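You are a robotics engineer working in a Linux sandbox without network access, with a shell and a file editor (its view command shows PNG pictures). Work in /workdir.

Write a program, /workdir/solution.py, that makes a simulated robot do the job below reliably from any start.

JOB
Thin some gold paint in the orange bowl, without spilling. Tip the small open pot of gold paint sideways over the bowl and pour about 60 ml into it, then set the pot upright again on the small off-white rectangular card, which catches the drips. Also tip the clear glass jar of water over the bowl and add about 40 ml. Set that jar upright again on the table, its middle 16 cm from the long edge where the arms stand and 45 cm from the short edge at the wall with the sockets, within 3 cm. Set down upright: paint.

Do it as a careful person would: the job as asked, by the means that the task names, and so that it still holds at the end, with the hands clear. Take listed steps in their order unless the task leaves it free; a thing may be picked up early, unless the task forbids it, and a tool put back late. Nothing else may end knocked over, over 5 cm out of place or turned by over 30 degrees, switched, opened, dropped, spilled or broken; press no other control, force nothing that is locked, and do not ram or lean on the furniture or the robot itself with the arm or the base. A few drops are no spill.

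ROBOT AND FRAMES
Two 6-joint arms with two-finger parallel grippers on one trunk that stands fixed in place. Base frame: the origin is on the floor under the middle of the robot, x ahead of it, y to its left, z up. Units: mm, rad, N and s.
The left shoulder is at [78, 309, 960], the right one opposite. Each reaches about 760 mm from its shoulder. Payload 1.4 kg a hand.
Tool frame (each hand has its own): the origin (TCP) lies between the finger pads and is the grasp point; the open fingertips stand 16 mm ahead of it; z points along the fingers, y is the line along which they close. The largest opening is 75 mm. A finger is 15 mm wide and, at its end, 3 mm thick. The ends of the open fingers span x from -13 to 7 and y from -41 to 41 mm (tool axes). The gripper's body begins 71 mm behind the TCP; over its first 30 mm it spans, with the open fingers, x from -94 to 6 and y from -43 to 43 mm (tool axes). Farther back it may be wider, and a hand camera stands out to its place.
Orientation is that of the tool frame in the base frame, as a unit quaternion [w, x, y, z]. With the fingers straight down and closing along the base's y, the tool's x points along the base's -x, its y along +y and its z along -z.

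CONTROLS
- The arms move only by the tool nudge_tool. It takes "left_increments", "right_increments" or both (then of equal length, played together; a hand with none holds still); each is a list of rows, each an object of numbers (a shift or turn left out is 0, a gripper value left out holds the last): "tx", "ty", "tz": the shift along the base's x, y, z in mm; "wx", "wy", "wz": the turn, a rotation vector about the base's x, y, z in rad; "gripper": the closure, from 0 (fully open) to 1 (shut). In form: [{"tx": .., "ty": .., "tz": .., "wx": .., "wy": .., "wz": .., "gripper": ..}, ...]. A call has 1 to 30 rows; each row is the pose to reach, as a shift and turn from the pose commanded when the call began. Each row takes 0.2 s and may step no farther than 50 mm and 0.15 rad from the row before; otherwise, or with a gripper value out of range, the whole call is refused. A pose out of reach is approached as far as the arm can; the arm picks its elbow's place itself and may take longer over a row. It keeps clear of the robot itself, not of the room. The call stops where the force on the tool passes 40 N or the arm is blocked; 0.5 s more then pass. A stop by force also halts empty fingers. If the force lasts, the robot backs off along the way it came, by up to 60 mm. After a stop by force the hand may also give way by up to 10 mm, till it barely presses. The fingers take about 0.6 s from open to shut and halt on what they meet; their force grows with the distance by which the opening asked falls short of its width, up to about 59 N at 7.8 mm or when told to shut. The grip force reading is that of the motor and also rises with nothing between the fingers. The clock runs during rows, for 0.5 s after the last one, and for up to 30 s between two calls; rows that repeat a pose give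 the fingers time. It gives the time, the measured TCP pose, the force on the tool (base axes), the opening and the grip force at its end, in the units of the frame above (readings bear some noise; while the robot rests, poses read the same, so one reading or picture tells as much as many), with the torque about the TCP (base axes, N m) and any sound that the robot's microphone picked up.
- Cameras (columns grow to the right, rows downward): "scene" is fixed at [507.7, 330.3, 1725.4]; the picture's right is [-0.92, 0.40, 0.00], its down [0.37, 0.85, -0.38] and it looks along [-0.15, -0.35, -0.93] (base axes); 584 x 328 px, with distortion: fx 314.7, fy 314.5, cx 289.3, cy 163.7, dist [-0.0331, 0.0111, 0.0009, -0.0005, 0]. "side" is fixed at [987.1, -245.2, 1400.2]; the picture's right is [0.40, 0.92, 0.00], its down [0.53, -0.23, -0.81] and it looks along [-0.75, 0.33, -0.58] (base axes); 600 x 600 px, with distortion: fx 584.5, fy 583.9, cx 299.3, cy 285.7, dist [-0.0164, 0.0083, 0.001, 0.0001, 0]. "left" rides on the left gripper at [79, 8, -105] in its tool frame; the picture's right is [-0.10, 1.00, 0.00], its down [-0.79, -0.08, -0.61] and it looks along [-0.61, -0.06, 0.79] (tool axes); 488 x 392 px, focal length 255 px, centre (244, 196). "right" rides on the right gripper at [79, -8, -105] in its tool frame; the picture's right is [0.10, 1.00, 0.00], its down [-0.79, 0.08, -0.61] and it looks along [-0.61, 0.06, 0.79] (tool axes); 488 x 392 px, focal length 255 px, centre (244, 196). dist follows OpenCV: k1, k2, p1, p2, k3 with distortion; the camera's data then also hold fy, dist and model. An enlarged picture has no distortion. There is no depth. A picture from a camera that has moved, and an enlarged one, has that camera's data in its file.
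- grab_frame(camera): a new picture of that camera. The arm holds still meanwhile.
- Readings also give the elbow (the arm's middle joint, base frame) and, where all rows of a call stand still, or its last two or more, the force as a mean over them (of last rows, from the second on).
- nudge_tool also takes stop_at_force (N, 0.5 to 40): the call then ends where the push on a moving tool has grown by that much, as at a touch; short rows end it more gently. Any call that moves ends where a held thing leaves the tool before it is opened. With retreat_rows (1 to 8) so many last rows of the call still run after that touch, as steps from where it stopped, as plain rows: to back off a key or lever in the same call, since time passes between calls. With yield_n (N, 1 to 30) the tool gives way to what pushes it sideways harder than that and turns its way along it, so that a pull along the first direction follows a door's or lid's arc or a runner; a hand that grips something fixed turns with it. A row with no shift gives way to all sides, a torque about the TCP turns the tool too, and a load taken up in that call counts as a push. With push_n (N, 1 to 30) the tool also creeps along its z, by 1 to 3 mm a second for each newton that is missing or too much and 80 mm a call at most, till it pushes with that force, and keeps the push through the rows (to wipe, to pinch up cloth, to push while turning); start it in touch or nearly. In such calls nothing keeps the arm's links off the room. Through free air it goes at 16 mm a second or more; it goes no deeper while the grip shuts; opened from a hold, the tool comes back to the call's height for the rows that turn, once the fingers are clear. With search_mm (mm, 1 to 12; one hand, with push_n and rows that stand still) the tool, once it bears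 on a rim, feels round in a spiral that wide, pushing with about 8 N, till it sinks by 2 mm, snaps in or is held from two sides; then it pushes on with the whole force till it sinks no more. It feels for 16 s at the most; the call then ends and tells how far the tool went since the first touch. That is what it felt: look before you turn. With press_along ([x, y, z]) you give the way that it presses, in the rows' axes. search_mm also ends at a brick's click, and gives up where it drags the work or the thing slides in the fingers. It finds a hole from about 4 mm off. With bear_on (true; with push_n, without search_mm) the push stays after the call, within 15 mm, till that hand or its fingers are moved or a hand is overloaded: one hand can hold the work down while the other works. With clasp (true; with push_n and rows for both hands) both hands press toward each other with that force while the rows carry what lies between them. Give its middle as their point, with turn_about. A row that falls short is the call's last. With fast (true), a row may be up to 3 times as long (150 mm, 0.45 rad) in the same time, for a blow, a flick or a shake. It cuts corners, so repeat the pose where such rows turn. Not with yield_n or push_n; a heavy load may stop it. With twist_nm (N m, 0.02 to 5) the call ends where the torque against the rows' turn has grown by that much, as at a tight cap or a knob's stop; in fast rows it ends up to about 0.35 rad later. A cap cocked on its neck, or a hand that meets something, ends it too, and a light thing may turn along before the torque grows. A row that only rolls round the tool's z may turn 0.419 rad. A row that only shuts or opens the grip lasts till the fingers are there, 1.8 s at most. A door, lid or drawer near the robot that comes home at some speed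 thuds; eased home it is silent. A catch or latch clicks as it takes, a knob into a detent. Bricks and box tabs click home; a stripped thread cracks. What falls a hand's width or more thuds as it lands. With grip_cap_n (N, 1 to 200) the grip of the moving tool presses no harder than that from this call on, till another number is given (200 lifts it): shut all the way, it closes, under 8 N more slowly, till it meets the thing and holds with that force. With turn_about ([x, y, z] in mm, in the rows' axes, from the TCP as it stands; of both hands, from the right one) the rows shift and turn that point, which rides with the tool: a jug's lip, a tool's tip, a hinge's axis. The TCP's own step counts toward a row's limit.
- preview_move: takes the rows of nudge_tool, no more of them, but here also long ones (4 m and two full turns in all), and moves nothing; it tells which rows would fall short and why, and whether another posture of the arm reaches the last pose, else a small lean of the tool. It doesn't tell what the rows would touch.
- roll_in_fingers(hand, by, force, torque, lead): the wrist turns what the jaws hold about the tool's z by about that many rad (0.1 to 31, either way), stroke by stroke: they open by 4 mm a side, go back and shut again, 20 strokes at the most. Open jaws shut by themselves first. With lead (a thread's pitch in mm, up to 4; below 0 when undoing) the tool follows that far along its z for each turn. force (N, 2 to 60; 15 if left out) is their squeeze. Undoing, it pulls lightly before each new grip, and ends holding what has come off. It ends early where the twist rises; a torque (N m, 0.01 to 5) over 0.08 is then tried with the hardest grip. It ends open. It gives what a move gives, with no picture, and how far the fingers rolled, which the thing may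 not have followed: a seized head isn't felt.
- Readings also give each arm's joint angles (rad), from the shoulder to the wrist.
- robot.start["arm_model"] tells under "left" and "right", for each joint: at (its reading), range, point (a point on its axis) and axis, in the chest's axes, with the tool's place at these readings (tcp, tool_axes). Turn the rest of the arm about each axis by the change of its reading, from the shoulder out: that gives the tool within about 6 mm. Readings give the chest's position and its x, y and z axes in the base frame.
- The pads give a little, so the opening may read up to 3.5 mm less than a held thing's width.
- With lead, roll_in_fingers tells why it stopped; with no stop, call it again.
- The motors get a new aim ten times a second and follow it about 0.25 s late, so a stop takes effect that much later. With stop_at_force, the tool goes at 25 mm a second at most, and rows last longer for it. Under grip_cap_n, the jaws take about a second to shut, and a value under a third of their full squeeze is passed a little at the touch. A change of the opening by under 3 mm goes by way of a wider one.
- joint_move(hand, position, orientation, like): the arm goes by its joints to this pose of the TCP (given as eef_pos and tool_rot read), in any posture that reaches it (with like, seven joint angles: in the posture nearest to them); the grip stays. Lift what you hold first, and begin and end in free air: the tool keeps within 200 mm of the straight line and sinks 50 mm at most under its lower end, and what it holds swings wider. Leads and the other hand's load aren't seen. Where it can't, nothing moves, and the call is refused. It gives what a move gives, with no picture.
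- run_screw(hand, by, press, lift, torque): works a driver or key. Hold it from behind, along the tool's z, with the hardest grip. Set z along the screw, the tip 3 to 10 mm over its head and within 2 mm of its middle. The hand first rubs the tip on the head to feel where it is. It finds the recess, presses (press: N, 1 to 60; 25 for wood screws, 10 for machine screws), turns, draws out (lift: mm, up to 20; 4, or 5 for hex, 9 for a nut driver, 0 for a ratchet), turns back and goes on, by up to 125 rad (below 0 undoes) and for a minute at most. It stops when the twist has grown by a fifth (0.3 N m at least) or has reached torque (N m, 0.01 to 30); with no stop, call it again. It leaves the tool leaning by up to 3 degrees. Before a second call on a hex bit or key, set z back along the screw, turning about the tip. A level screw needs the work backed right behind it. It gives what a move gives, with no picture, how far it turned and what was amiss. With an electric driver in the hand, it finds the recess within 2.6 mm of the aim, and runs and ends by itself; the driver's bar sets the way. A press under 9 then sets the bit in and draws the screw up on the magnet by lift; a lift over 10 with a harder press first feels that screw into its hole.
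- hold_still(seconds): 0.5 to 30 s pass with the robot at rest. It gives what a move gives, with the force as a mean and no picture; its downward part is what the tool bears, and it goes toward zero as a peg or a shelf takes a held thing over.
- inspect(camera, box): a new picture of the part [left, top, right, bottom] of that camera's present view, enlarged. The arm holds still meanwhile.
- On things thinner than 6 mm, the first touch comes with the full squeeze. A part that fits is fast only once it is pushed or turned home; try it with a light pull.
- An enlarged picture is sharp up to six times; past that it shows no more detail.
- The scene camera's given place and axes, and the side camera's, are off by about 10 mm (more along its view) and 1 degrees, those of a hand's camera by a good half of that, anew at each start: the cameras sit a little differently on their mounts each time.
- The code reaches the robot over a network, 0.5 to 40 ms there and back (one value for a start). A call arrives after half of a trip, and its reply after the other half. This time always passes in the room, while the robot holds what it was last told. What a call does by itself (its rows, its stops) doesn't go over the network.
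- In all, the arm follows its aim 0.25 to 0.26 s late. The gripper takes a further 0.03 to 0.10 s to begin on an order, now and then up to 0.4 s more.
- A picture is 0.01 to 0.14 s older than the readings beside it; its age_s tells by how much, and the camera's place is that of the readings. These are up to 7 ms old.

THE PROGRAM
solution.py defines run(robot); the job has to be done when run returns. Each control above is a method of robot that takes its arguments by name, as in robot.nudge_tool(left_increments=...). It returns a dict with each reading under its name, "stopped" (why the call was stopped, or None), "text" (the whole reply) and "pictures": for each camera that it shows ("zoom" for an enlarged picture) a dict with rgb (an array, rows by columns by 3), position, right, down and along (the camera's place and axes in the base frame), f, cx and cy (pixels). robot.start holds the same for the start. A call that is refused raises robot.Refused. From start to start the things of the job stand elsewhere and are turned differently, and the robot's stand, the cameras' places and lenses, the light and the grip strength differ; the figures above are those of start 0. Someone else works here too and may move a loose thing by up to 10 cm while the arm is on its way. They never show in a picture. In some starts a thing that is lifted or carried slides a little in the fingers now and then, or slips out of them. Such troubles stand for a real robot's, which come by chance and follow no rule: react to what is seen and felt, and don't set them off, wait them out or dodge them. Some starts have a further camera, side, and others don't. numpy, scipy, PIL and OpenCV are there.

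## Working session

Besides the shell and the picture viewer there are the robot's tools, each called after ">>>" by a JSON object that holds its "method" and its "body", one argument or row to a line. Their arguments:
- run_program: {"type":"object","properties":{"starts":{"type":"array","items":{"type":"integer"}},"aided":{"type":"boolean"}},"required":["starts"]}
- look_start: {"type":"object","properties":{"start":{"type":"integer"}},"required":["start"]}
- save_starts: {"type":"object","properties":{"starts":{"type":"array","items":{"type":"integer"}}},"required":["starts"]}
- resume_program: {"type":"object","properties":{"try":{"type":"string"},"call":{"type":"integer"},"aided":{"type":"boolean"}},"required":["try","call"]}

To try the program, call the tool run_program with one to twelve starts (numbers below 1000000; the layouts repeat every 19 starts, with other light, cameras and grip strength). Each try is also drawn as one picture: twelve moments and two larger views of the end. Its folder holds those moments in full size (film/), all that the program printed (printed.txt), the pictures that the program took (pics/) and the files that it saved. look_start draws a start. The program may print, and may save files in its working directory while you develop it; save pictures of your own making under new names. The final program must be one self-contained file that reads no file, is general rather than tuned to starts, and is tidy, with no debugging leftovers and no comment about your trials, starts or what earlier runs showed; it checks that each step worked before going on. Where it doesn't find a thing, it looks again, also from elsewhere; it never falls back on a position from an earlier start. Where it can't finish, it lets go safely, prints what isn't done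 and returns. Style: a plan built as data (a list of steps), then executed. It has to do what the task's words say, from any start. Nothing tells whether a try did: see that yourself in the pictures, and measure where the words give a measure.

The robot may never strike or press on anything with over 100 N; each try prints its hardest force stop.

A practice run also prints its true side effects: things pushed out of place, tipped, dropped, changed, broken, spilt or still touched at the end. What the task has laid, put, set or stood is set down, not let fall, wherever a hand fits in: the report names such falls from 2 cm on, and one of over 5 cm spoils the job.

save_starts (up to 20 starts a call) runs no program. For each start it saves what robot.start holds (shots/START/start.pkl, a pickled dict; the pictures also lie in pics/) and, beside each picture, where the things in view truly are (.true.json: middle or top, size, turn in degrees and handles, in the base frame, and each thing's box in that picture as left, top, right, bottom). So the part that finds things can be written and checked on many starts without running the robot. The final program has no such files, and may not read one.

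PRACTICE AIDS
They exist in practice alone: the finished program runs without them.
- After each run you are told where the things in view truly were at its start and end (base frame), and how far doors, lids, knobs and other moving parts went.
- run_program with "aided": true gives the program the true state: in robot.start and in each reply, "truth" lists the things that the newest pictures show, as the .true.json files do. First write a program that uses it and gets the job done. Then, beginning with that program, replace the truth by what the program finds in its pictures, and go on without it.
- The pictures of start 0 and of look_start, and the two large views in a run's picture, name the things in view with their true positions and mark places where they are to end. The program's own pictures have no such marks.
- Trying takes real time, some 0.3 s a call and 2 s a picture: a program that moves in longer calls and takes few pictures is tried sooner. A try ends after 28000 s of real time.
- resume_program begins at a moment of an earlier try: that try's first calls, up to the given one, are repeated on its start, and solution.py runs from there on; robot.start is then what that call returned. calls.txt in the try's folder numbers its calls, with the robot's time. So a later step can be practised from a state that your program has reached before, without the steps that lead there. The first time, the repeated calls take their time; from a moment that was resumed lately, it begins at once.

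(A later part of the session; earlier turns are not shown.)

```bash
cd /workdir/dev; cat p1_geometry.py p2_find.py
```

```text
"""Thin the gold paint: pour 60 ml of paint and 40 ml of water into the orange bowl.

The scene camera gives a top view of the veined table. Each picture from a hand is matched to
that view, which calibrates the arms; all places are given in the frame of that view (mm, rad).
"""
import copy
from typing import NamedTuple

import cv2
import numpy as np
from scipy.optimize import least_squares
from scipy.spatial.transform import Rotation

TABLE_Z = 750.0
UP = np.array([0.0, 0.0, 1.0])
DEG = np.pi / 180


class Trouble(Exception):
    """A step did not work."""


# ---------------------------------------------------------------- geometry

def rotation(vector):
    return cv2.Rodrigues(np.asarray(vector, float))[0]


def rotation_vector(matrix):
    return Rotation.from_matrix(matrix).as_rotvec()


def heading(angle):
    return np.array([np.cos(angle), np.sin(angle), 0.0])


def bearing(vector):
    return np.arctan2(vector[1], vector[0])


def at_height(place, height):
    return np.array([place[0], place[1], TABLE_Z + height])


def apart(a, b):
    return np.linalg.norm((a - b)[:2])


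def meet_table(eye, rays):
    return eye + rays * (TABLE_Z - eye[2]) / np.minimum(rays[:, 2:], -1e-3)


def unit_circle(count):
    angles = np.linspace(0, 2 * np.pi, count, endpoint=False)
    return np.c_[np.cos(angles), np.sin(angles), np.zeros(count)]


class Pose(NamedTuple):
    p: np.ndarray
    R: np.ndarray

    def __matmul__(self, other):
        return Pose(self.p + self.R @ other.p, self.R @ other.R)

    def inverse(self):
        return Pose(-self.R.T @ self.p, self.R.T)

    def apply(self, points):
        return np.asarray(points) @ self.R.T + self.p

    @property
    def tilt(self):
        return np.arccos(min(1.0, self.R[2, 2]))

    def shifted(self, shift):
        return Pose(self.p + shift, self.R)

    def offset_to(self, other):
        """Shift and turn, in the outer axes, that take this pose to the other."""
        return np.r_[other.p - self.p, rotation_vector(other.R @ self.R.T)]

    def moved(self, offset):
        return Pose(self.p + offset[:3], rotation(offset[3:]) @ self.R)


def hand_axes(azimuth, pitch):
    """Tool axes with the fingers closing level, leaning by pitch from straight down toward azimuth."""
    return rotation(azimuth * UP) @ rotation([0, -pitch, 0]) @ np.diag([-1.0, 1.0, -1.0])


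def eased(count):
    """Fractions of a move, row by row, with a soft start and end."""
    return 0.5 - 0.5 * np.cos(np.pi * np.arange(1, count + 1) / count)


# ---------------------------------------------------------------- pictures

class View:
    """A picture with its camera."""

    def __init__(self, picture):
        self.rgb = np.ascontiguousarray(picture["rgb"], np.uint8)
        u, _, vt = np.linalg.svd(np.array([picture["right"], picture["down"], picture["along"]], float).T)
        self.pose = Pose(np.array(picture["position"], float), u @ vt)
        self.f = picture["f"]
        self.K = np.array([[self.f, 0, picture["cx"] - 0.5],
                           [0, picture.get("fy", self.f), picture["cy"] - 0.5], [0, 0, 1.0]])
        self.dist = np.array(picture.get("dist", np.zeros(5)), float)
        self.size = np.array(self.rgb.shape[1::-1])
        self.free = np.ones(self.rgb.shape[:2], bool)

    def placed(self, pose):
        view = copy.copy(self)
        view.pose = pose
        return view

    def project(self, points):
        """Pixels of the points; those behind the camera land far outside the picture."""
        local = (np.asarray(points, float) - self.pose.p) @ self.pose.R
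        depth = np.maximum(local[..., 2], 1e-3)
        x, y = (local[..., 0] / depth).clip(-9, 9), (local[..., 1] / depth).clip(-9, 9)
        if self.dist.any():
            k1, k2, p1, p2, k3 = self.dist
            r2 = np.minimum(x * x + y * y, 3)
            gain = 1 + r2 * (k1 + r2 * (k2 + r2 * k3))
            x, y = (x * gain + 2 * p1 * x * y + p2 * (r2 + 2 * x * x),
                    y * gain + p1 * (r2 + 2 * y * y) + 2 * p2 * x * y)
        return np.stack([self.K[0, 0] * x + self.K[0, 2], self.K[1, 1] * y + self.K[1, 2]], -1)

    def on_table(self, pixels):
        flat = cv2.undistortPoints(np.asarray(pixels, float).reshape(-1, 1, 2), self.K, self.dist).reshape(-1, 2)
        return meet_table(self.pose.p, np.c_[flat, np.ones(len(flat))] @ self.pose.R.T)

    def sees(self, pixels):
        inside = ((pixels > 2) & (pixels < self.size - 3)).all(-1)
        index = np.where(inside[..., None], pixels, 0).round().astype(int)
        return inside & self.free[index[..., 1], index[..., 0]]


def sample(image, pixels):
    """Bilinear values of the image at an array of pixels of any shape."""
    flat = np.asarray(pixels, np.float32).reshape(-1, 2)
    padded = np.zeros((-(-len(flat) // 1024) * 1024, 2), np.float32)
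    padded[:len(flat)] = flat
    values = cv2.remap(image, padded.reshape(-1, 1024, 2), None, cv2.INTER_LINEAR, borderMode=cv2.BORDER_REPLICATE)
    return values.reshape(len(padded), -1)[:len(flat)].reshape(pixels.shape[:-1] + image.shape[2:])


def blur(image, sigma):
    return cv2.GaussianBlur(np.asarray(image, np.float32), (0, 0), sigma)


def plane_grid(corner, shape, height=0.0, step=1.0):
    x, y = np.meshgrid(corner[0] + step * np.arange(shape[0]), corner[1] + step * np.arange(shape[1]), indexing="ij")
    return np.stack([x, y, np.full_like(x, TABLE_Z + height)], -1)


def veins(rgb, valid):
    """The fine pattern of a surface, without its shading."""
    weight = valid.astype(np.float32)
    grey = np.log(rgb.astype(np.float32).mean(-1) + 12) * weight

    def mean(image, sigma):
        return blur(image, sigma) / np.maximum(blur(weight, sigma), 1e-3)

    detail = (mean(grey, 1.2) - mean(grey, 7)) * weight
    return np.clip(detail / (np.sqrt(mean(detail ** 2, 14)) + 0.02), -2.5, 2.5)


def top_view(whole, parts):
    """One sharp picture of the table, as if taken straight down, from enlarged parts of a whole one."""
    grid = plane_grid(TableMap.CORNER, TableMap.SHAPE)
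    coarse = sample(whole.rgb, whole.project(grid)).astype(np.float32)
    total, weights = 0.01 * coarse, np.full(TableMap.SHAPE, 0.01, np.float32)
    for part in parts:
        pixels = part.project(grid)
        weight = np.minimum(pixels, part.size - 1 - pixels).min(-1).clip(0, 25).astype(np.float32)
        if weight.any():
            fine = sample(part.rgb, pixels).astype(np.float32)
            exposure = blur(coarse * weight[..., None], 40) / (blur(fine * weight[..., None], 40) + 1e-3)
            total += weight[..., None] * fine * exposure
            weights += weight
    eye = whole.pose.p
    cy, cx = eye[:2] - TableMap.CORNER + 0.5
    top = View(dict(rgb=(total / weights[..., None]).clip(0, 255), position=eye, right=[0, 1, 0], down=[1, 0, 0],
                    along=[0, 0, -1], f=eye[2] - TABLE_Z, cx=cx, cy=cy))
    top.free = weights > 1
    return top


class TableMap:
    """A top view of the table at 1 mm a pixel, against which pictures are placed."""

    CORNER, SHAPE = np.array([200.0, -900.0]), (680, 1560)
    PATCH = 16

    def __init__(self, top):
        self.eye = top.pose.p
        pixels = top.project(plane_grid(self.CORNER, self.SHAPE))
        self.known = top.sees(pixels)
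        self.pattern = veins(sample(top.rgb, pixels), self.known)

    def _usable(self, view, grid):
        pixels = view.project(grid)
        grain = ((grid - view.pose.p) ** 2).sum(-1) / max(view.pose.p[2] - TABLE_Z, 1) / view.f
        return pixels, view.sees(pixels) & (grain < 3.5)

    def _matches(self, view, reach):
        """Pairs of a place on the table and the pixel that shows it."""
        half, places, spots = self.PATCH, [], []
        known = self.known[::8, ::8]
        rows, columns = np.nonzero(self._usable(view, plane_grid(self.CORNER, known.shape, step=8))[1] & known)
        if len(rows) < 40:
            return np.zeros((0, 3)), np.zeros((0, 2))
        first = 8 * np.array([rows.min(), columns.min()])
        shape = 8 * np.array([rows.max(), columns.max()]) - first + 1
        pixels, valid = self._usable(view, plane_grid(self.CORNER + first, shape))
        rgb = sample(view.rgb, pixels)
        valid &= rgb.min(-1) > 0.45 * np.percentile(rgb.min(-1)[valid], 75)
        pattern = veins(rgb, valid)
        stride = int(np.clip(np.sqrt(valid.sum() / 300), 8, 24))
        for i in range(half, shape[0] - half, stride):
            for j in range(half, shape[1] - half, stride):
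                patch = np.s_[i - half:i + half + 1, j - half:j + half + 1]
                if valid[patch].mean() < 0.85 or pattern[patch].std() < 0.3:
                    continue
                low = np.maximum(first + (i, j) - half - reach, 0)
                high = first + (i, j) + half + reach + 1
                fit = cv2.matchTemplate(self.pattern[low[0]:high[0], low[1]:high[1]], pattern[patch],
                                        cv2.TM_CCOEFF_NORMED)
                _, best, _, (b, a) = cv2.minMaxLoc(fit)
                if best > 0.55 and 0 < a < fit.shape[0] - 1 and 0 < b < fit.shape[1] - 1:
                    peak = (a + vertex(fit[a - 1:a + 2, b]), b + vertex(fit[a, b - 1:b + 2]))
                    places.append(at_height(self.CORNER + low + peak + half, 0))
                    spots.append(pixels[i, j])
        return np.reshape(places, (-1, 3)), np.reshape(spots, (-1, 2))

    def locate(self, view, rough):
        """The pose from which the picture was taken and its covariance, or None."""
        offset = np.zeros(6)
        for reach, tolerance in ((70, 3.5), (14, 1.8), (5, 1.0))[0 if rough else 1:]:
            current = view.placed(view.pose.moved(offset))
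            places, spots = self._matches(current, reach)
            if len(places) < 12:
                return None
            _, agree = cv2.findHomography(current.on_table(spots)[:, :2], places[:, :2], cv2.RANSAC, tolerance,
                                          maxIters=5000)
            if agree is None or agree.sum() < 12:
                return None
            places, spots = places[agree.ravel() > 0], spots[agree.ravel() > 0]

            def misfit(x):
                seen = view.placed(view.pose.moved(x)).on_table(spots)
                return np.r_[(seen - places)[:, :2].ravel(), x[:3] / 30, x[3:] / 0.15]

            fit = least_squares(misfit, offset, loss="soft_l1", x_scale=[1] * 3 + [0.005] * 3)
            offset = fit.x
        if np.std(fit.fun[:-6]) > 0.7:
            return None
        return view.pose.moved(offset), np.linalg.inv(fit.jac.T @ fit.jac)

    def lean(self, views):
        """The turn of the top view's camera that makes the map agree in shape with these pictures."""
        sets = []
        for view in views:
            found = self.locate(view, rough=True)
            if found is not None:
                view = view.placed(found[0])
                sets.append((view, *self._matches(view, 4)))

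        def misfit(x):
            errors = [x[:2] / 0.02]
            for (view, places, spots), offset in zip(sets, x[2:].reshape(-1, 6)):
                rays = (places - self.eye) @ rotation([*x[:2], 0]).T
                errors.append((view.placed(view.pose.moved(offset)).on_table(spots) - meet_table(self.eye, rays)).ravel())
            return np.concatenate(errors)

        best = least_squares(misfit, np.zeros(2 + 6 * len(sets)), loss="cauchy", f_scale=0.7, x_scale="jac")
        return np.array([0, 0, 0, *best.x[:2], 0])


def vertex(three):
    """Where the parabola through three values peaks, from the middle one."""
    bend = three[0] - 2 * three[1] + three[2]
    return 0.5 * (three[0] - three[2]) / bend if bend < -1e-9 else 0.0


# ---------------------------------------------------------------- finding things

class Ring(NamedTuple):
    """A level circle on a thing: an edge, or a stripe of half width band. Only its near arc may show."""
    height: float
    radius: float
    band: float = 0.0
    arc: float = np.pi

    def lines(self, eye):
        angles = bearing(eye) + np.linspace(-self.arc, self.arc, int(13 * self.arc))
        return [np.c_[self.radius * np.cos(angles), self.radius * np.sin(angles), np.full(len(angles), self.height)]]


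class Wall(NamedTuple):
    """An upright round wall, which shows as two straight lines."""
    low: float
    high: float
    radius: float
    band: float = 0.0

    def lines(self, eye):
        half = np.arccos(self.radius / max(np.hypot(*eye[:2]), self.radius))
        heights = np.linspace(self.low, self.high, 11)[:, None] * UP
        return [self.radius * heading(bearing(eye) + side * half) + heights for side in (-1, 1)]


class Sheet(NamedTuple):
    """A level rectangle."""
    height: float
    length: float
    width: float
    band: float = 0.0

    def lines(self, eye):
        corners = np.array([[1, 1, 2], [-1, 1, 2], [-1, -1, 2], [1, -1, 2]]) * [self.length, self.width, self.height] / 2
        return [np.linspace(a, b, 17)[2:-2] for a, b in zip(corners, np.roll(corners, 1, 0))]


class Hoop(NamedTuple):
    """The thin ring near a vessel's top, and the contrast that its edges have in an enlarged picture."""
    height: float
    radius: float
    thickness: float
    contrast: float


class Thing(NamedTuple):
    """The size and looks of a thing: its outline, the score that proves it, and the colour inside one of its fills."""
    name: str
    radius: float
    height: float
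    parts: tuple
    proof: float
    colour: tuple
    colour_spread: tuple
    fills: tuple
    yaws: tuple = (0.0,)
    hoop: Hoop = None

    def hull(self, margin=0.0):
        rim = (self.radius + margin) * unit_circle(12)
        return np.vstack([rim + height * UP for height in (-margin, self.height / 2, self.height + margin)])


BOWL = Thing("bowl", 59.5, 51, (Ring(51, 58.3),), 0.7, (0.50, 0.60), (0.12, 0.25), (Ring(51, 58.3),))
POT = Thing("paint pot", 30, 86, (Ring(70, 23.3, 1.5), Ring(2.5, 26.3, arc=1.3), Wall(8, 45, 28.2)), 0.46,
            (0.25, 1.05), (0.09, 0.25), (Ring(50, 26.5), Ring(26, 26.5)), hoop=Hoop(70, 23.5, 2.2, 0.15))
JAR = Thing("water jar", 36, 90, (Ring(89, 31.7, 2.2), Ring(0.5, 33, arc=1.3), Ring(2, 31.5, 2.2, arc=1.3),
                                  Wall(30, 70, 35), Wall(6, 28, 32.6)), 0.32,
            (-0.06, 0.0), (0.03, 0.035), (Ring(41.6, 32.5), Ring(29, 32.5)), hoop=Hoop(89, 31.5, 3.2, 0.025))
CARD = Thing("card", 70, 3, (Sheet(3, 120, 72),), 0.6, (0.05, 0.07), (0.018, 0.03), (Sheet(3, 120, 72),),
             tuple(np.arange(12) * 15 * DEG))
THINGS = (BOWL, POT, JAR, CARD)
BOWL_DEPTHS, BOWL_RADII, BOWL_VOLUMES = (5, 17.5, 22, 51), (38.5, 43.9, 45.6, 56), (0, 60, 101, 330)


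class Sighting(NamedTuple):
    pose: Pose
    score: float


def likeness(view, thing):
    """How near each pixel is to the thing's colour, 0 to 1, with the table taken as grey."""
    shade = blur(np.log(view.rgb + 12.0), 1.0)
    chroma = shade[..., :2] - shade[..., 1:]
    light = np.where(view.free, view.rgb.min(-1), 0)
    chroma -= np.median(chroma[light >= np.percentile(light[view.free], 65)], 0)
    return np.exp(-0.5 * (((chroma - thing.colour) / thing.colour_spread) ** 2).sum(-1)).astype(np.float32)


def outline(parts, pose, eye):
    """The short pieces of line that the parts show to the eye: their middles, spans and bands."""
    pieces = []
    for part in parts:
        for line in part.lines(pose.inverse().apply(eye)):
            line = pose.apply(line)
            pieces.append(np.c_[(line[1:] + line[:-1]) / 2, line[1:] - line[:-1], np.full(len(line) - 1, part.band)])
    pieces = np.vstack(pieces)
    return pieces[:, :3], pieces[:, 3:6], pieces[:, 6]


def outline_scores(view, parts, pose, offsets, softness):
    """How well the picture shows the parts, up to 1, for each offset from the pose. Both its directions must agree."""
    middles, spans, bands = outline(parts, pose, view.pose.p)
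    scale = view.f / np.linalg.norm(middles - view.pose.p, axis=-1)
    shade = blur(np.log(view.rgb + 12.0), max(0.6, 0.7 * softness * scale.mean()))
    along = view.project(middles + spans / 2) - view.project(middles - spans / 2)
    lengths = np.linalg.norm(along, axis=-1) + 1e-6
    shares = along ** 2 / lengths[:, None]
    along *= (np.maximum(1.0, scale * np.maximum(1.6 * bands, softness)) / lengths)[:, None]
    across = along[:, ::-1] * [1, -1]
    turns = Rotation.from_rotvec(offsets[:, 3:]).as_matrix()
    pivot = middles.mean(0)
    pixels = view.project((middles - pivot) @ turns.transpose(0, 2, 1) + pivot + offsets[:, None, :3])
    middle, left, right, ahead, behind = (sample(shade, pixels + step) for step in (0, across, -across, along, -along))
    edge, slope, stripe, bump = ((change ** 2).sum(-1) for change in (
        left - right, ahead - behind, 2 * middle - left - right, 2 * middle - ahead - behind))
    wanted, other = np.where(bands > 0, stripe, edge), np.where(bands > 0, bump + 0.3 * edge, slope)
    shown = view.sees(pixels)
    scores = (shown * (wanted - other) / (wanted + other + 0.03 ** 2)) @ shares
    return np.sort(scores / np.maximum(shown @ shares, 0.45 * shares.sum(0)), 1) @ [0.75, 0.25]


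def fit(view, parts, pose, freedoms, reach):
    """The pose that best explains the picture, within reach along the freedoms; in doubt, the nearer one."""
    best = np.zeros(len(freedoms))
    for step, count in ((1.5, int(reach / 1.5)), (0.6, 3), (0.2, 3)):
        grid = best + step * np.mgrid[(slice(-count, count + 1),) * len(freedoms)].reshape(len(freedoms), -1).T
        scores = outline_scores(view, parts, pose, grid @ freedoms, max(0.7 * step, 0.5))
        index = np.argmax(scores - 0.003 * np.linalg.norm(grid, axis=1))
        best = grid[index]
    pivot = Pose(outline(parts, pose, view.pose.p)[0].mean(0), pose.R)
    return Sighting(pivot.moved(best @ freedoms) @ pivot.inverse() @ pose, scores[index])


def on_table(thing):
    """The freedoms of a thing that stands on the table."""
    return np.diag([1, 1, 0, 0, 0, 0.02])[[0, 1, 5] if len(thing.yaws) > 1 else [0, 1]]


def colour_scores(view, like, fill, centres, yaw):
    """How much more of the colour there is inside the fill than around it, at each centre."""
    rim = np.vstack(fill.lines(np.ones(3)))[::2] @ rotation(yaw * UP).T
    shares = []
    for size in (0.8, 1.35):
        pixels = view.project(centres[:, None] + rim * [size, size, 1])
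        shown = view.sees(pixels)
        shares.append((sample(like, pixels) * shown).sum(1) / np.maximum(shown.sum(1), 0.5 * len(rim)))
    return shares[0] - shares[1]


def search(view, thing, centres):
    """The likeliest pose of the thing, standing near one of the centres, or None."""
    like = likeness(view, thing)
    centres = centres[sample(blur(like, 8), view.project(centres + thing.fills[0].height * UP)) > 0.03]
    if not len(centres):
        return None
    scores = np.max([[colour_scores(view, like, fill, centres, yaw) for yaw in thing.yaws] for fill in thing.fills], 0)
    best, found = 0.14, None
    for _ in range(4):
        turn, index = np.unravel_index(scores.argmax(), scores.shape)
        if scores[turn, index] < 0.1:
            break
        sighting = fit(view, thing.parts, Pose(centres[index], rotation(thing.yaws[turn] * UP)), on_table(thing), 12)
        if sighting.score > thing.proof and sighting.score * scores[turn, index] > best:
            best, found = sighting.score * scores[turn, index], sighting.pose
        scores[:, np.linalg.norm(centres - centres[index], axis=1) < 30] = 0
    return found


def slide(view, hoop, held, pads):
    """The pose of a held vessel that may have slid down and turned about the pads, from the edges of its hoop."""
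    drops, turns = np.mgrid[-6:16:0.2, -8:13:0.5].reshape(2, -1)
    axes = Rotation.from_rotvec(np.outer(turns * DEG, [0, -1, 0])).as_matrix()
    shifts = pads - axes @ pads - drops[:, None] * UP
    arcs = hoop.radius * np.array([point for point in unit_circle(44) if abs(point[0]) > 0.45])
    edges = np.vstack([arcs + (hoop.height + side * hoop.thickness / 2) * UP for side in (-1, 1)])
    pixels = view.project(held.apply(edges @ axes.transpose(0, 2, 1) + shifts[:, None]))
    steps = np.linalg.norm(np.gradient(blur(np.log(view.rgb + 12.0), 1.0), axis=0), axis=-1)
    best = np.argmax(sample(steps / (steps + hoop.contrast), pixels).mean(1) - 0.003 * np.hypot(drops, turns))
    return held @ Pose(shifts[best], axes[best])


def content(view, bowl):
    """The millilitres in the bowl, from where the orange of its far wall meets the liquid."""
    heights = np.arange(7, 42, 0.25)
    radii = np.interp(heights, BOWL_DEPTHS, BOWL_RADII)
    around = np.array([heading(bearing(bowl.p - view.pose.p) + turn) for turn in np.linspace(-50, 50, 41) * DEG])
    pixels = view.project(bowl.p + radii[:, None, None] * around + heights[:, None, None] * UP)
    shade, shown = np.log(sample(view.rgb, pixels) + 6.0), view.sees(pixels)
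    redness = np.ma.array(shade[..., 0] - shade[..., 1], mask=~shown)
    rises = redness[10:] - redness[:-10]
    steps = np.convolve(np.ma.median(rises, axis=1).filled(0) * (rises.count(1) > 9), np.ones(7) / 7, "same")
    return np.interp(heights[steps.argmax() + 5], BOWL_DEPTHS, BOWL_VOLUMES) if steps.max() > 0.06 else 0.0


class Edge(NamedTuple):
    point: np.ndarray
    inward: np.ndarray


def table_edge(view, near, inward, reach, length, turns):
    """The straight line at which the table's veins end, within reach of a point, or None."""
    shade = blur(np.log(view.rgb.mean(-1) + 12), 1.0)
    depths, strip = np.arange(-reach, reach), 30
    best, edge = 0.22, None
    for turn in turns:
        normal = rotation(turn * UP) @ inward
        along = np.arange(-length / 2, length / 2, 2)[:, None] * np.cross(UP, normal)
        pixels = view.project(near + depths[:, None, None] * normal + along)
        grey, shown = sample(shade, pixels), view.sees(pixels)
        count = np.where(shown.mean(1) > 0.3, shown.sum(1), np.nan)
        veined = ((cv2.morphologyEx(grey, cv2.MORPH_BLACKHAT, np.ones((1, 7))) > 0.07) * shown).sum(1) / count
        step = np.abs(cv2.blur(np.roll(grey, 2, 0) - np.roll(grey, -2, 0), (15, 1)))
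        straight = (step / (step + 0.05) * shown).sum(1) / count
        means = np.convolve(veined, np.ones(strip) / strip, "valid")
        inner, outer = means[strip:-1], means[:-strip - 1]
        scores = np.nan_to_num(straight[strip:-strip] * inner / (inner + outer + 0.05))
        if scores.max() > best:
            best, edge = scores.max(), Edge(near + depths[scores.argmax() + strip] * normal, normal)
    return edge
```

```bash
cd /workdir/dev; cat p3_arm.py
```

```text
# ---------------------------------------------------------------- the arms

class Chain:
    """The kinematics of one arm, in the base frame."""

    JOINTS = [0, 1, 3, 4, 5, 6]
    STIFFNESS = np.array([80e3, 80e3, 80e3, 20e3, 20e3, 20e3])

    def __init__(self, start, side):
        model = start["arm_model"][side]
        chest = Pose(np.array(start["chest position"]), np.array(start["chest axes"]).T)
        self.home = np.array(model["at"])[self.JOINTS]
        self.low, self.high = np.array(model["range"])[self.JOINTS].T
        self.points = chest.apply(np.array(model["point"])[self.JOINTS])
        axes = np.array(model["axis"])[self.JOINTS] @ chest.R.T
        self.axes = axes / np.linalg.norm(axes, axis=1)[:, None]
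        self.tool = chest @ Pose(np.array(model["tcp"]), Rotation.from_matrix(np.array(model["tool_axes"]).T).as_matrix())

    def _walk(self, joints):
        link, points, axes = Pose(np.zeros(3), np.eye(3)), [], []
        for point, axis, angle in zip(self.points, self.axes, joints - self.home):
            points.append(link.apply(point))
            axes.append(link.R @ axis)
            turn = rotation(axis * angle)
            link = link @ Pose(point - turn @ point, turn)
        return link @ self.tool, np.array(points), np.array(axes)

    def forward(self, joints):
        return self._walk(joints)[0]

    def inverse(self, pose, joints):
        """The joint angles for the pose that are nearest to the given ones, or None."""
        weights = np.array([1, 1, 1, 200, 200, 200.0])
        for _ in range(30):
            now, points, axes = self._walk(joints)
            error = now.offset_to(pose) * weights
            if np.linalg.norm(error) < 0.1:
                return joints
            jacobian = np.c_[np.cross(axes, now.p - points), axes].T * weights[:, None]
            step = np.linalg.solve(jacobian.T @ jacobian + 25 * np.eye(6), jacobian.T @ error)
            joints = np.clip(joints + step * min(1, 0.5 / np.abs(step).max()), self.low, self.high)
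        return None

    def sag(self, joints, weight):
        """How far the soft joints give under a weight in the hand."""
        pose, points, axes = self._walk(joints)
        return -weight * np.cross(axes, pose.p - points)[:, 2] / self.STIFFNESS

    def margin(self, joints):
        return np.minimum(joints - self.low, self.high - joints).min()


class Calibration:
    """A Kalman filter for the map's place and scale, the joints' offsets and the cameras' mounts."""

    PIVOT = np.array([450.0, 0.0, TABLE_Z])
    JOINTS = {"left": slice(7, 13), "right": slice(19, 25)}
    MOUNT = {"left": slice(13, 19), "right": slice(25, 31)}

    def __init__(self):
        arm = [0.025, 0.012, 0.015, 0.045, 0.04, 0.04] + [5.0, 4.0, 8.0] + [0.007] * 3
        self.spread = np.array([20, 20, 1.5, 0.004, 0.006, 0.02, 0.012] + 2 * arm)
        self.state = np.zeros(len(self.spread))
        self.covariance = np.diag(self.spread ** 2)

    @property
    def scale(self):
        return 1 + self.state[6]

    def to_map(self, pose, state):
        turn = rotation(state[3:6])
        return Pose(self.PIVOT + state[:3] + (1 + state[6]) * turn @ (pose.p - self.PIVOT), turn @ pose.R)

    def to_base(self, pose):
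        turn = rotation(self.state[3:6]).T
        return Pose(self.PIVOT + turn @ (pose.p - self.PIVOT - self.state[:3]) / self.scale, turn @ pose.R)

    def loosen(self, side, angle):
        index = np.arange(len(self.state))[self.JOINTS[side]]
        self.covariance[index, index] += angle ** 2

    def absorb(self, misfit, noise):
        """Take in a measurement, given by its misfit for a state; refuse one that is far off."""
        base = misfit(self.state)
        slope = np.array([(misfit(self.state + step) - base) / step.sum() for step in np.diag(self.spread / 100)]).T
        spread = slope @ self.covariance @ slope.T + noise
        if base @ np.linalg.solve(spread, base) > 80:
            return False
        gain = self.covariance @ slope.T @ np.linalg.inv(spread)
        self.state = self.state - gain @ base
        self.covariance = self.covariance - gain @ spread @ gain.T
        return True


class Load(NamedTuple):
    """A thing in the hand, with its pose in the tool's frame."""
    thing: Thing
    pose: Pose


class Arm:
    """One arm with its camera, moved by poses in the map's frame."""

    FINGERTIPS = np.array([[5.5, -39.1, 16.0], [5.5, 39.1, 16.0]])
    FINGER = np.array([[7, -1, 19], [7, 6, 19], [-12, -1, 17], [7, 35, -58], [7, 35, -80], [-55, -2, -60.0]])
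    RAIL = np.array([[7, -75, -59], [7, 75, -59], [20, -75, -100], [20, 75, -100.0]])
    ROW_TIME, ROW_SHIFT, ROW_TURN = 0.2, 47.0, 0.135

    def __init__(self, robot, side, calibration):
        self.robot, self.side, self.calibration = robot, side, calibration
        self.chain = Chain(robot.start, side)
        self.foot = at_height(self.chain.points[0], 0)
        self.reply = robot.start
        self.aim = self._read_pose()
        self.target = self.joints
        self.trim = np.zeros(6)
        self.weight = 0.0
        self.load = None
        self.first_view = View(robot.start["pictures"][side])
        self.lens = self.aim.inverse() @ self.first_view.pose
        self.backdrop = self.first_view.rgb.max(-1)
        self.placed_views = 0
        self.knows_fingertips = False

    def read(self, name):
        return self.reply[f"{self.side}_{name}"]

    def _read_pose(self):
        w, x, y, z = self.read("tool_rot")
        return Pose(np.array(self.read("eef_pos")), Rotation.from_quat([x, y, z, w]).as_matrix())

    @property
    def joints(self):
        return np.array(self.read("joint angles"))[Chain.JOINTS]

    @property
    def joint_offsets(self):
        return self.calibration.state[Calibration.JOINTS[self.side]]

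    def _true(self, pose, state):
        bent = self.chain.forward(self.joints + state[Calibration.JOINTS[self.side]])
        return self.calibration.to_map(bent @ self.chain.forward(self.joints).inverse() @ pose, state)

    def _mount_error(self, state):
        error = state[Calibration.MOUNT[self.side]]
        return Pose(error[:3], rotation(error[3:]))

    @property
    def pose(self):
        return self._true(self._read_pose(), self.calibration.state)

    @property
    def mount(self):
        return self.lens @ self._mount_error(self.calibration.state)

    @property
    def held(self):
        return self.pose @ self.load.pose

    def holding(self, pose):
        """The tool's pose that puts the held thing at this pose."""
        return pose @ self.load.pose.inverse()

    def grips(self, thing):
        return abs(self.read("finger_gap") - 2 * thing.radius + 2) < 6 and self.read("grasp_force") > 15

    def solve(self, poses):
        """The joint readings that go with a run of poses, or None if one is out of reach."""
        joints, path = self.joints + self.joint_offsets, []
        for pose in poses:
            joints = self.chain.inverse(self.calibration.to_base(pose), joints)
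            if joints is None:
                return None
            path.append(joints - self.joint_offsets)
        return path

    def _aim(self, joints, weight):
        return self.chain.forward(joints + self.trim - self.chain.sag(joints, weight))

    def _nudge(self, aims, **extra):
        names = ("tx", "ty", "tz", "wx", "wy", "wz")
        rows = [dict(zip(names, map(float, self.aim.offset_to(aim))), **extra) for aim in aims]
        self.reply = self.robot.nudge_tool(**{f"{self.side}_increments": rows})
        self.aim = aims[-1]
        if "commanded pose is now the measured one" in self.reply["text"]:
            self.aim = self._read_pose()
        if self.reply["stopped"] or "out of reach" in self.reply["text"]:
            self.target = self.joints
            raise Trouble(f"the {self.side} arm stopped short: {self.reply['stopped'] or 'out of reach'}")

    def follow_joints(self, path, weight=None):
        """Run through joint readings, one a row, while the weight allowed for passes to a new one."""
        weights = np.linspace(self.weight, self.weight if weight is None else weight, len(path) + 1)[1:]
        aims = [self.aim]
        for joints, borne in zip(path, weights):
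            last, step = aims[-1], aims[-1].offset_to(self._aim(joints, borne))
            count = 1 + int(max(np.linalg.norm(step[:3]) / self.ROW_SHIFT, np.linalg.norm(step[3:]) / self.ROW_TURN))
            aims += [last.moved(step * (row + 1) / count) for row in range(count)]
        self.target, self.weight = path[-1], weights[-1]
        for first in range(1, len(aims), 30):
            self._nudge(aims[first:first + 30])

    def follow(self, poses, weight=None):
        path = self.solve(poses)
        if path is None:
            raise Trouble(f"the {self.side} arm cannot reach a pose")
        self.follow_joints(path + path[-1:], weight)

    def between(self, start, goal, speed=130.0, spin=0.4):
        """Rows from one pose to another, swinging about the arm's foot."""
        swing = bearing(goal.p - self.foot) - bearing(start.p - self.foot)

        def swung(pose, angle):
            turn = rotation(angle * UP)
            return Pose(self.foot + turn @ (pose.p - self.foot), turn @ pose.R)

        def at(part):
            return swung(start.moved(offset * part), swing * part)

        offset = start.offset_to(swung(goal, -swing))
        paces = 20 * np.array([at(part).offset_to(at(part + 0.05)) for part in (0, 0.5, 0.95)])
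        seconds = max(np.linalg.norm(paces[:, :3], axis=1).max() / speed, np.linalg.norm(paces[:, 3:], axis=1).max() / spin)
        return [at(part) for part in eased(max(2, int(np.ceil(seconds / self.ROW_TIME))))]

    def go(self, goal, speed=130.0):
        self.follow(self.between(self.pose, goal, speed))

    def make_up_lag(self, share):
        """Lead the coming moves by a share of what the joints lag behind now."""
        self.trim = np.clip(self.trim + share * (self.target - self.joints), -2.5 * DEG, 2.5 * DEG)

    def bear(self, weight):
        self.follow_joints([self.target] * 4, weight)

    def grip(self, closure):
        self._nudge([self.aim] * 3, gripper=closure)

    def wait(self, seconds):
        self.reply = self.robot.hold_still(seconds=seconds)

    def _hidden(self, hulls):
        """The pixels that these hulls, given in the tool's frame, cover in the hand's picture."""
        view = self.first_view.placed(self.mount)
        hidden = np.zeros(view.free.shape, np.uint8)
        for hull in hulls:
            cv2.fillConvexPoly(hidden, cv2.convexHull(view.project(hull).round().astype(np.int32)), 1)
        return hidden > 0

    def past_load(self, view):
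        """The view without what the held thing hides."""
        if self.load is None:
            return view
        view = view.placed(view.pose)
        view.free = view.free & ~self._hidden([self.load.pose.apply(self.load.thing.hull(2))])
        return view

    def look(self, table):
        """A picture from the hand, placed on the map; it also refines the calibration."""
        raw = View(self.robot.grab_frame(camera=self.side)["pictures"][self.side])
        if not self.knows_fingertips and self.read("finger_gap") > 74:
            self.backdrop = np.maximum(self.backdrop, raw.rgb.max(-1))
            self.knows_fingertips = self.placed_views > 0 and self._find_fingertips()
        finger = self.FINGER + [0, self.read("finger_gap") / 2, 0]
        raw.free = ~self._hidden([finger, finger * [1, -1, 1], self.RAIL])

        def expected(state):
            return self._true(raw.pose @ self._mount_error(state), state)

        self.calibration.loosen(self.side, 0.1 * DEG)
        for rough in (False, True)[self.placed_views < 2:]:
            found = table.locate(self.past_load(raw).placed(expected(self.calibration.state)), rough)
            if found is not None:
                pose, covariance = found
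                noise = 2 * covariance + np.diag([0.6] * 3 + [0.15 * DEG] * 3) ** 2
                if self.calibration.absorb(lambda state: expected(state).offset_to(pose), noise):
                    self.placed_views += 1
                    break
        return raw.placed(expected(self.calibration.state))

    def look_at_load(self):
        """Take in how the held vessel sits between the fingers now."""
        vessel, pose = self.load
        middle = self.first_view.placed(self.mount).project(pose.apply((vessel.height - 12) * UP))
        box = np.r_[middle - (87, 70), middle + (87, 70)].astype(int).tolist()
        close = View(self.robot.inspect(camera=self.side, box=box)["pictures"]["zoom"]).placed(self.mount)
        self.load = Load(vessel, slide(close, vessel.hoop, pose, pose.inverse().p))

    def _find_fingertips(self):
        """Fix the camera's mount from where the open fingertips show."""

        def expected(state):
            return self.first_view.placed(self.lens @ self._mount_error(state)).project(self.FINGERTIPS)

        tips = [fingertip(self.backdrop, guess) for guess in expected(self.calibration.state)]
        if any(tip is None for tip in tips):
            return False
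        return self.calibration.absorb(lambda state: (expected(state) - tips).ravel(), np.diag([0.7, 1.2] * 2) ** 2)


def fingertip(brightness, guess):
    """The topmost pixel of the dark finger near the guess, or None."""
    u, v = guess.round().astype(int)
    window = brightness[v - 26:v + 38, u - 30:u + 30].astype(np.float32)
    dark, light = np.percentile(window[-8:], 15), np.median(window[:15])
    _, labels = cv2.connectedComponents((window < (dark + light) / 2).astype(np.uint8), connectivity=4)
    if light < 2 * dark or not labels[-1].any():
        return None
    rows, columns = np.nonzero(labels == np.bincount(labels[-1][labels[-1] > 0]).argmax())
    top = rows < rows.min() + 5
    if rows.min() == 0 or top.sum() > 40:
        return None
    return np.array([columns[top].mean() + u - 30, rows.min() + v - 26.5])
```

```bash
cd /workdir/dev; cat p4_room.py
```

```text
# ---------------------------------------------------------------- choosing poses

GRASP = Pose(44 * UP, hand_axes(0, 48 * DEG))
CARRY_HEIGHT = 80.0


def standing(place, azimuth, height=0.0):
    return Pose(at_height(place, height), rotation(azimuth * UP))


def backed(pose, distance):
    return pose.shifted(-distance * pose.R[:, 2])


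class Room:
    """What is known of the table and the things on it, and how much room they leave a hand."""

    HAND = np.array([[0, 39, 14, 8], [-8, 42, -15, 14], [-15, 47, -40, 20], [-15, 55, -65, 22], [-60, 50, -66, 18]])
    HAND = np.vstack([HAND, HAND * [1, -1, 1, 1],
                      [[-44, 0, -85, 45], [-44, 0, -130, 42], [-44, 0, -185, 48], [84, 0, -112, 27]]])
    CAMERA = HAND[-1, :3]
    BEAM_EDGE, BEAM_ROOM, SHOULDER_ROOM = np.array([135.0, 860.0]), 52.0, 95.0

    def __init__(self):
        self.places = {}
        self.front = None
        self.wall = None

    def spots(self, near=None, reach=0.0):
        """Places where a thing may stand, all or those within reach of a place."""
        spots = plane_grid(TableMap.CORNER, np.array(TableMap.SHAPE) // 4, step=4).reshape(-1, 3)
        depth = (spots - self.front.point) @ self.front.inward
        spots = spots[(depth > 5) & (depth < 400)]
        return spots if near is None else spots[np.linalg.norm(spots - at_height(near, 0), axis=1) < reach]

    @staticmethod
    def balls(arm, pose):
        """Centres and radii of balls that cover the hand and what it holds."""
        held = np.zeros((0, 3)) if arm.load is None else arm.load.pose.apply(arm.load.thing.hull())
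        return pose.apply(np.vstack([Room.HAND[:, :3], held])), np.r_[Room.HAND[:, 3], np.zeros(len(held))]

    def clearance(self, arm, pose, joints, spared):
        """The least room that the arm has at this pose: to things, the wall, the robot's body and its joints' ends."""
        camera = arm.chain.forward(joints).apply(self.CAMERA)
        gaps = [2 + 200 * max(arm.chain.margin(joints), 0),
                np.linalg.norm(np.maximum(camera[[0, 2]] - self.BEAM_EDGE, 0)) - self.BEAM_ROOM,
                np.linalg.norm((camera - arm.foot)[:2]) - self.SHOULDER_ROOM]
        centres, radii = self.balls(arm, pose)
        if self.wall is not None:
            gaps.append(((centres - self.wall.point) @ self.wall.inward - radii).min())
        for thing, place in self.places.items():
            if thing not in spared:
                aside = np.linalg.norm((centres - place.p)[:, :2], axis=1) - thing.radius
                above = centres[:, 2] - TABLE_Z - thing.height
                gaps.append((np.hypot(aside.clip(0), above.clip(0)) - radii).min())
        return min(gaps)

    def choose(self, arm, options, spared=()):
        """Of the options, each a choice, its poses and its price, the choice that is roomiest for its price."""
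        best, least = None, np.inf
        for choice, poses, price in sorted(options, key=lambda option: option[2]):
            path = arm.solve(poses) if price < least else None
            if path is not None:
                room = min(self.clearance(arm, pose, joints, (CARD, *spared)) for pose, joints in zip(poses, path))
                if room > 1 and np.exp(-room / 15) + price < least:
                    best, least = choice, np.exp(-room / 15) + price
        if best is None:
            raise Trouble(f"the {arm.side} arm has no room")
        return best

    def route(self, arm, goal):
        """Rows to the goal: straight there, or up, across and down."""
        start = arm.pose
        options = []
        for price, extra in ((0, None), (0.03, 0), (0.06, 35), (0.09, 75)):
            corners = [start, goal]
            if extra is not None:
                top = max(start.p[2], goal.p[2]) + extra
                corners[1:1] = [end.shifted((top - end.p[2]) * UP) for end in corners if top > end.p[2] + 1]
            rows = [row for a, b in zip(corners, corners[1:]) for row in arm.between(a, b)]
            options.append((rows, [row for row in rows if np.linalg.norm(row.p - start.p) > 15] or rows[-1:], price))
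        return self.choose(arm, options)

    def overlook(self, arm, place):
        """A pose from which the empty hand's camera looks down on the place, clear of the fingers."""
        options = []
        for pitch in (0, 9, 18, 28, 38):
            for turn in (0, -25, 25):
                axes = hand_axes(bearing(place - arm.foot) + turn * DEG, pitch * DEG)
                pose = Pose(at_height(place, 40) - axes @ (arm.lens.p + 285 * np.array([-0.34, 0, 0.94])), axes)
                options.append((pose, [pose], abs(pitch - 16) / 150 + abs(turn) / 250))
        return self.choose(arm, options)

    def grasp_azimuth(self, arm, vessel, place, grasp):
        """The side from which the hand best takes the vessel at a place, or leaves it there."""
        options = []
        for turn in range(-80, 81, 8):
            azimuth = bearing(place - arm.foot) + turn * DEG
            pose = standing(place, azimuth) @ grasp
            poses = [backed(pose, 75).shifted(50 * UP), backed(pose, 75), backed(pose, 35), pose,
                     pose.shifted(CARRY_HEIGHT * UP)]
            options.append((azimuth, poses, 0.25 * (turn * DEG) ** 2))
        beneath = [thing for thing, pose in self.places.items() if apart(pose.p, place) < thing.radius / 2]
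        return self.choose(arm, options, (vessel, *beneath))

    def beside_bowl(self, arm):
        """A pose with the held vessel upright, from which the hand's camera sees the whole bowl."""
        bowl, options = self.places[BOWL].p, []
        for turn in range(-48, 49, 16):
            for side in (-1, 1):
                azimuth = bearing(bowl - arm.foot) + turn * DEG
                pose = arm.holding(standing(bowl + rotation(azimuth * UP) @ [-40, 95 * side, 0], azimuth, CARRY_HEIGHT))
                way = arm.pose.offset_to(pose)
                options.append((pose, [pose], np.linalg.norm(way[:3]) / 1500 + np.linalg.norm(way[3:]) / 6))
        return self.choose(arm, options)

    def tipped(self, arm, pouring, stance, tilt):
        """The tool's pose with the held vessel's lip over the bowl, tipped by tilt."""
        azimuth, aside = stance
        toward = heading(azimuth + aside)
        axes = rotation(tilt * np.cross(UP, toward)) @ rotation(azimuth * UP)
        lip = axes @ (pouring.lip * heading(aside) + arm.load.thing.height * UP)
        pose = arm.holding(Pose(self.places[BOWL].p + pouring.lead * toward - lip, axes))
        centres, radii = self.balls(arm, pose)
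        room = np.interp(tilt, np.array([0, 45, 62]) * DEG, [30, 22, 15])
        return pose.shifted((TABLE_Z + BOWL.height + room - (centres[:, 2] - radii).min()) * UP)

    def stance(self, arm, pouring):
        """The hand's azimuth for a pour, and how far aside from that the vessel tips.

        The farther aside, the easier the reach, but the nearer the stream comes to the lower finger.
        """
        options = []
        for turn in range(-60, 61, 12):
            for aside in (-45, 45, -54, 54, -63, 63, -72, 72):
                stance = bearing(self.places[BOWL].p - arm.foot) + turn * DEG, aside * DEG
                poses = [self.tipped(arm, pouring, stance, part * pouring.tilt) for part in (0, 0.4, 0.75, 1.08)]
                options.append((stance, poses, 0.2 * (turn * DEG) ** 2 + (abs(aside) - 45) ** 2 / 700))
        return self.choose(arm, options, (BOWL,))
```

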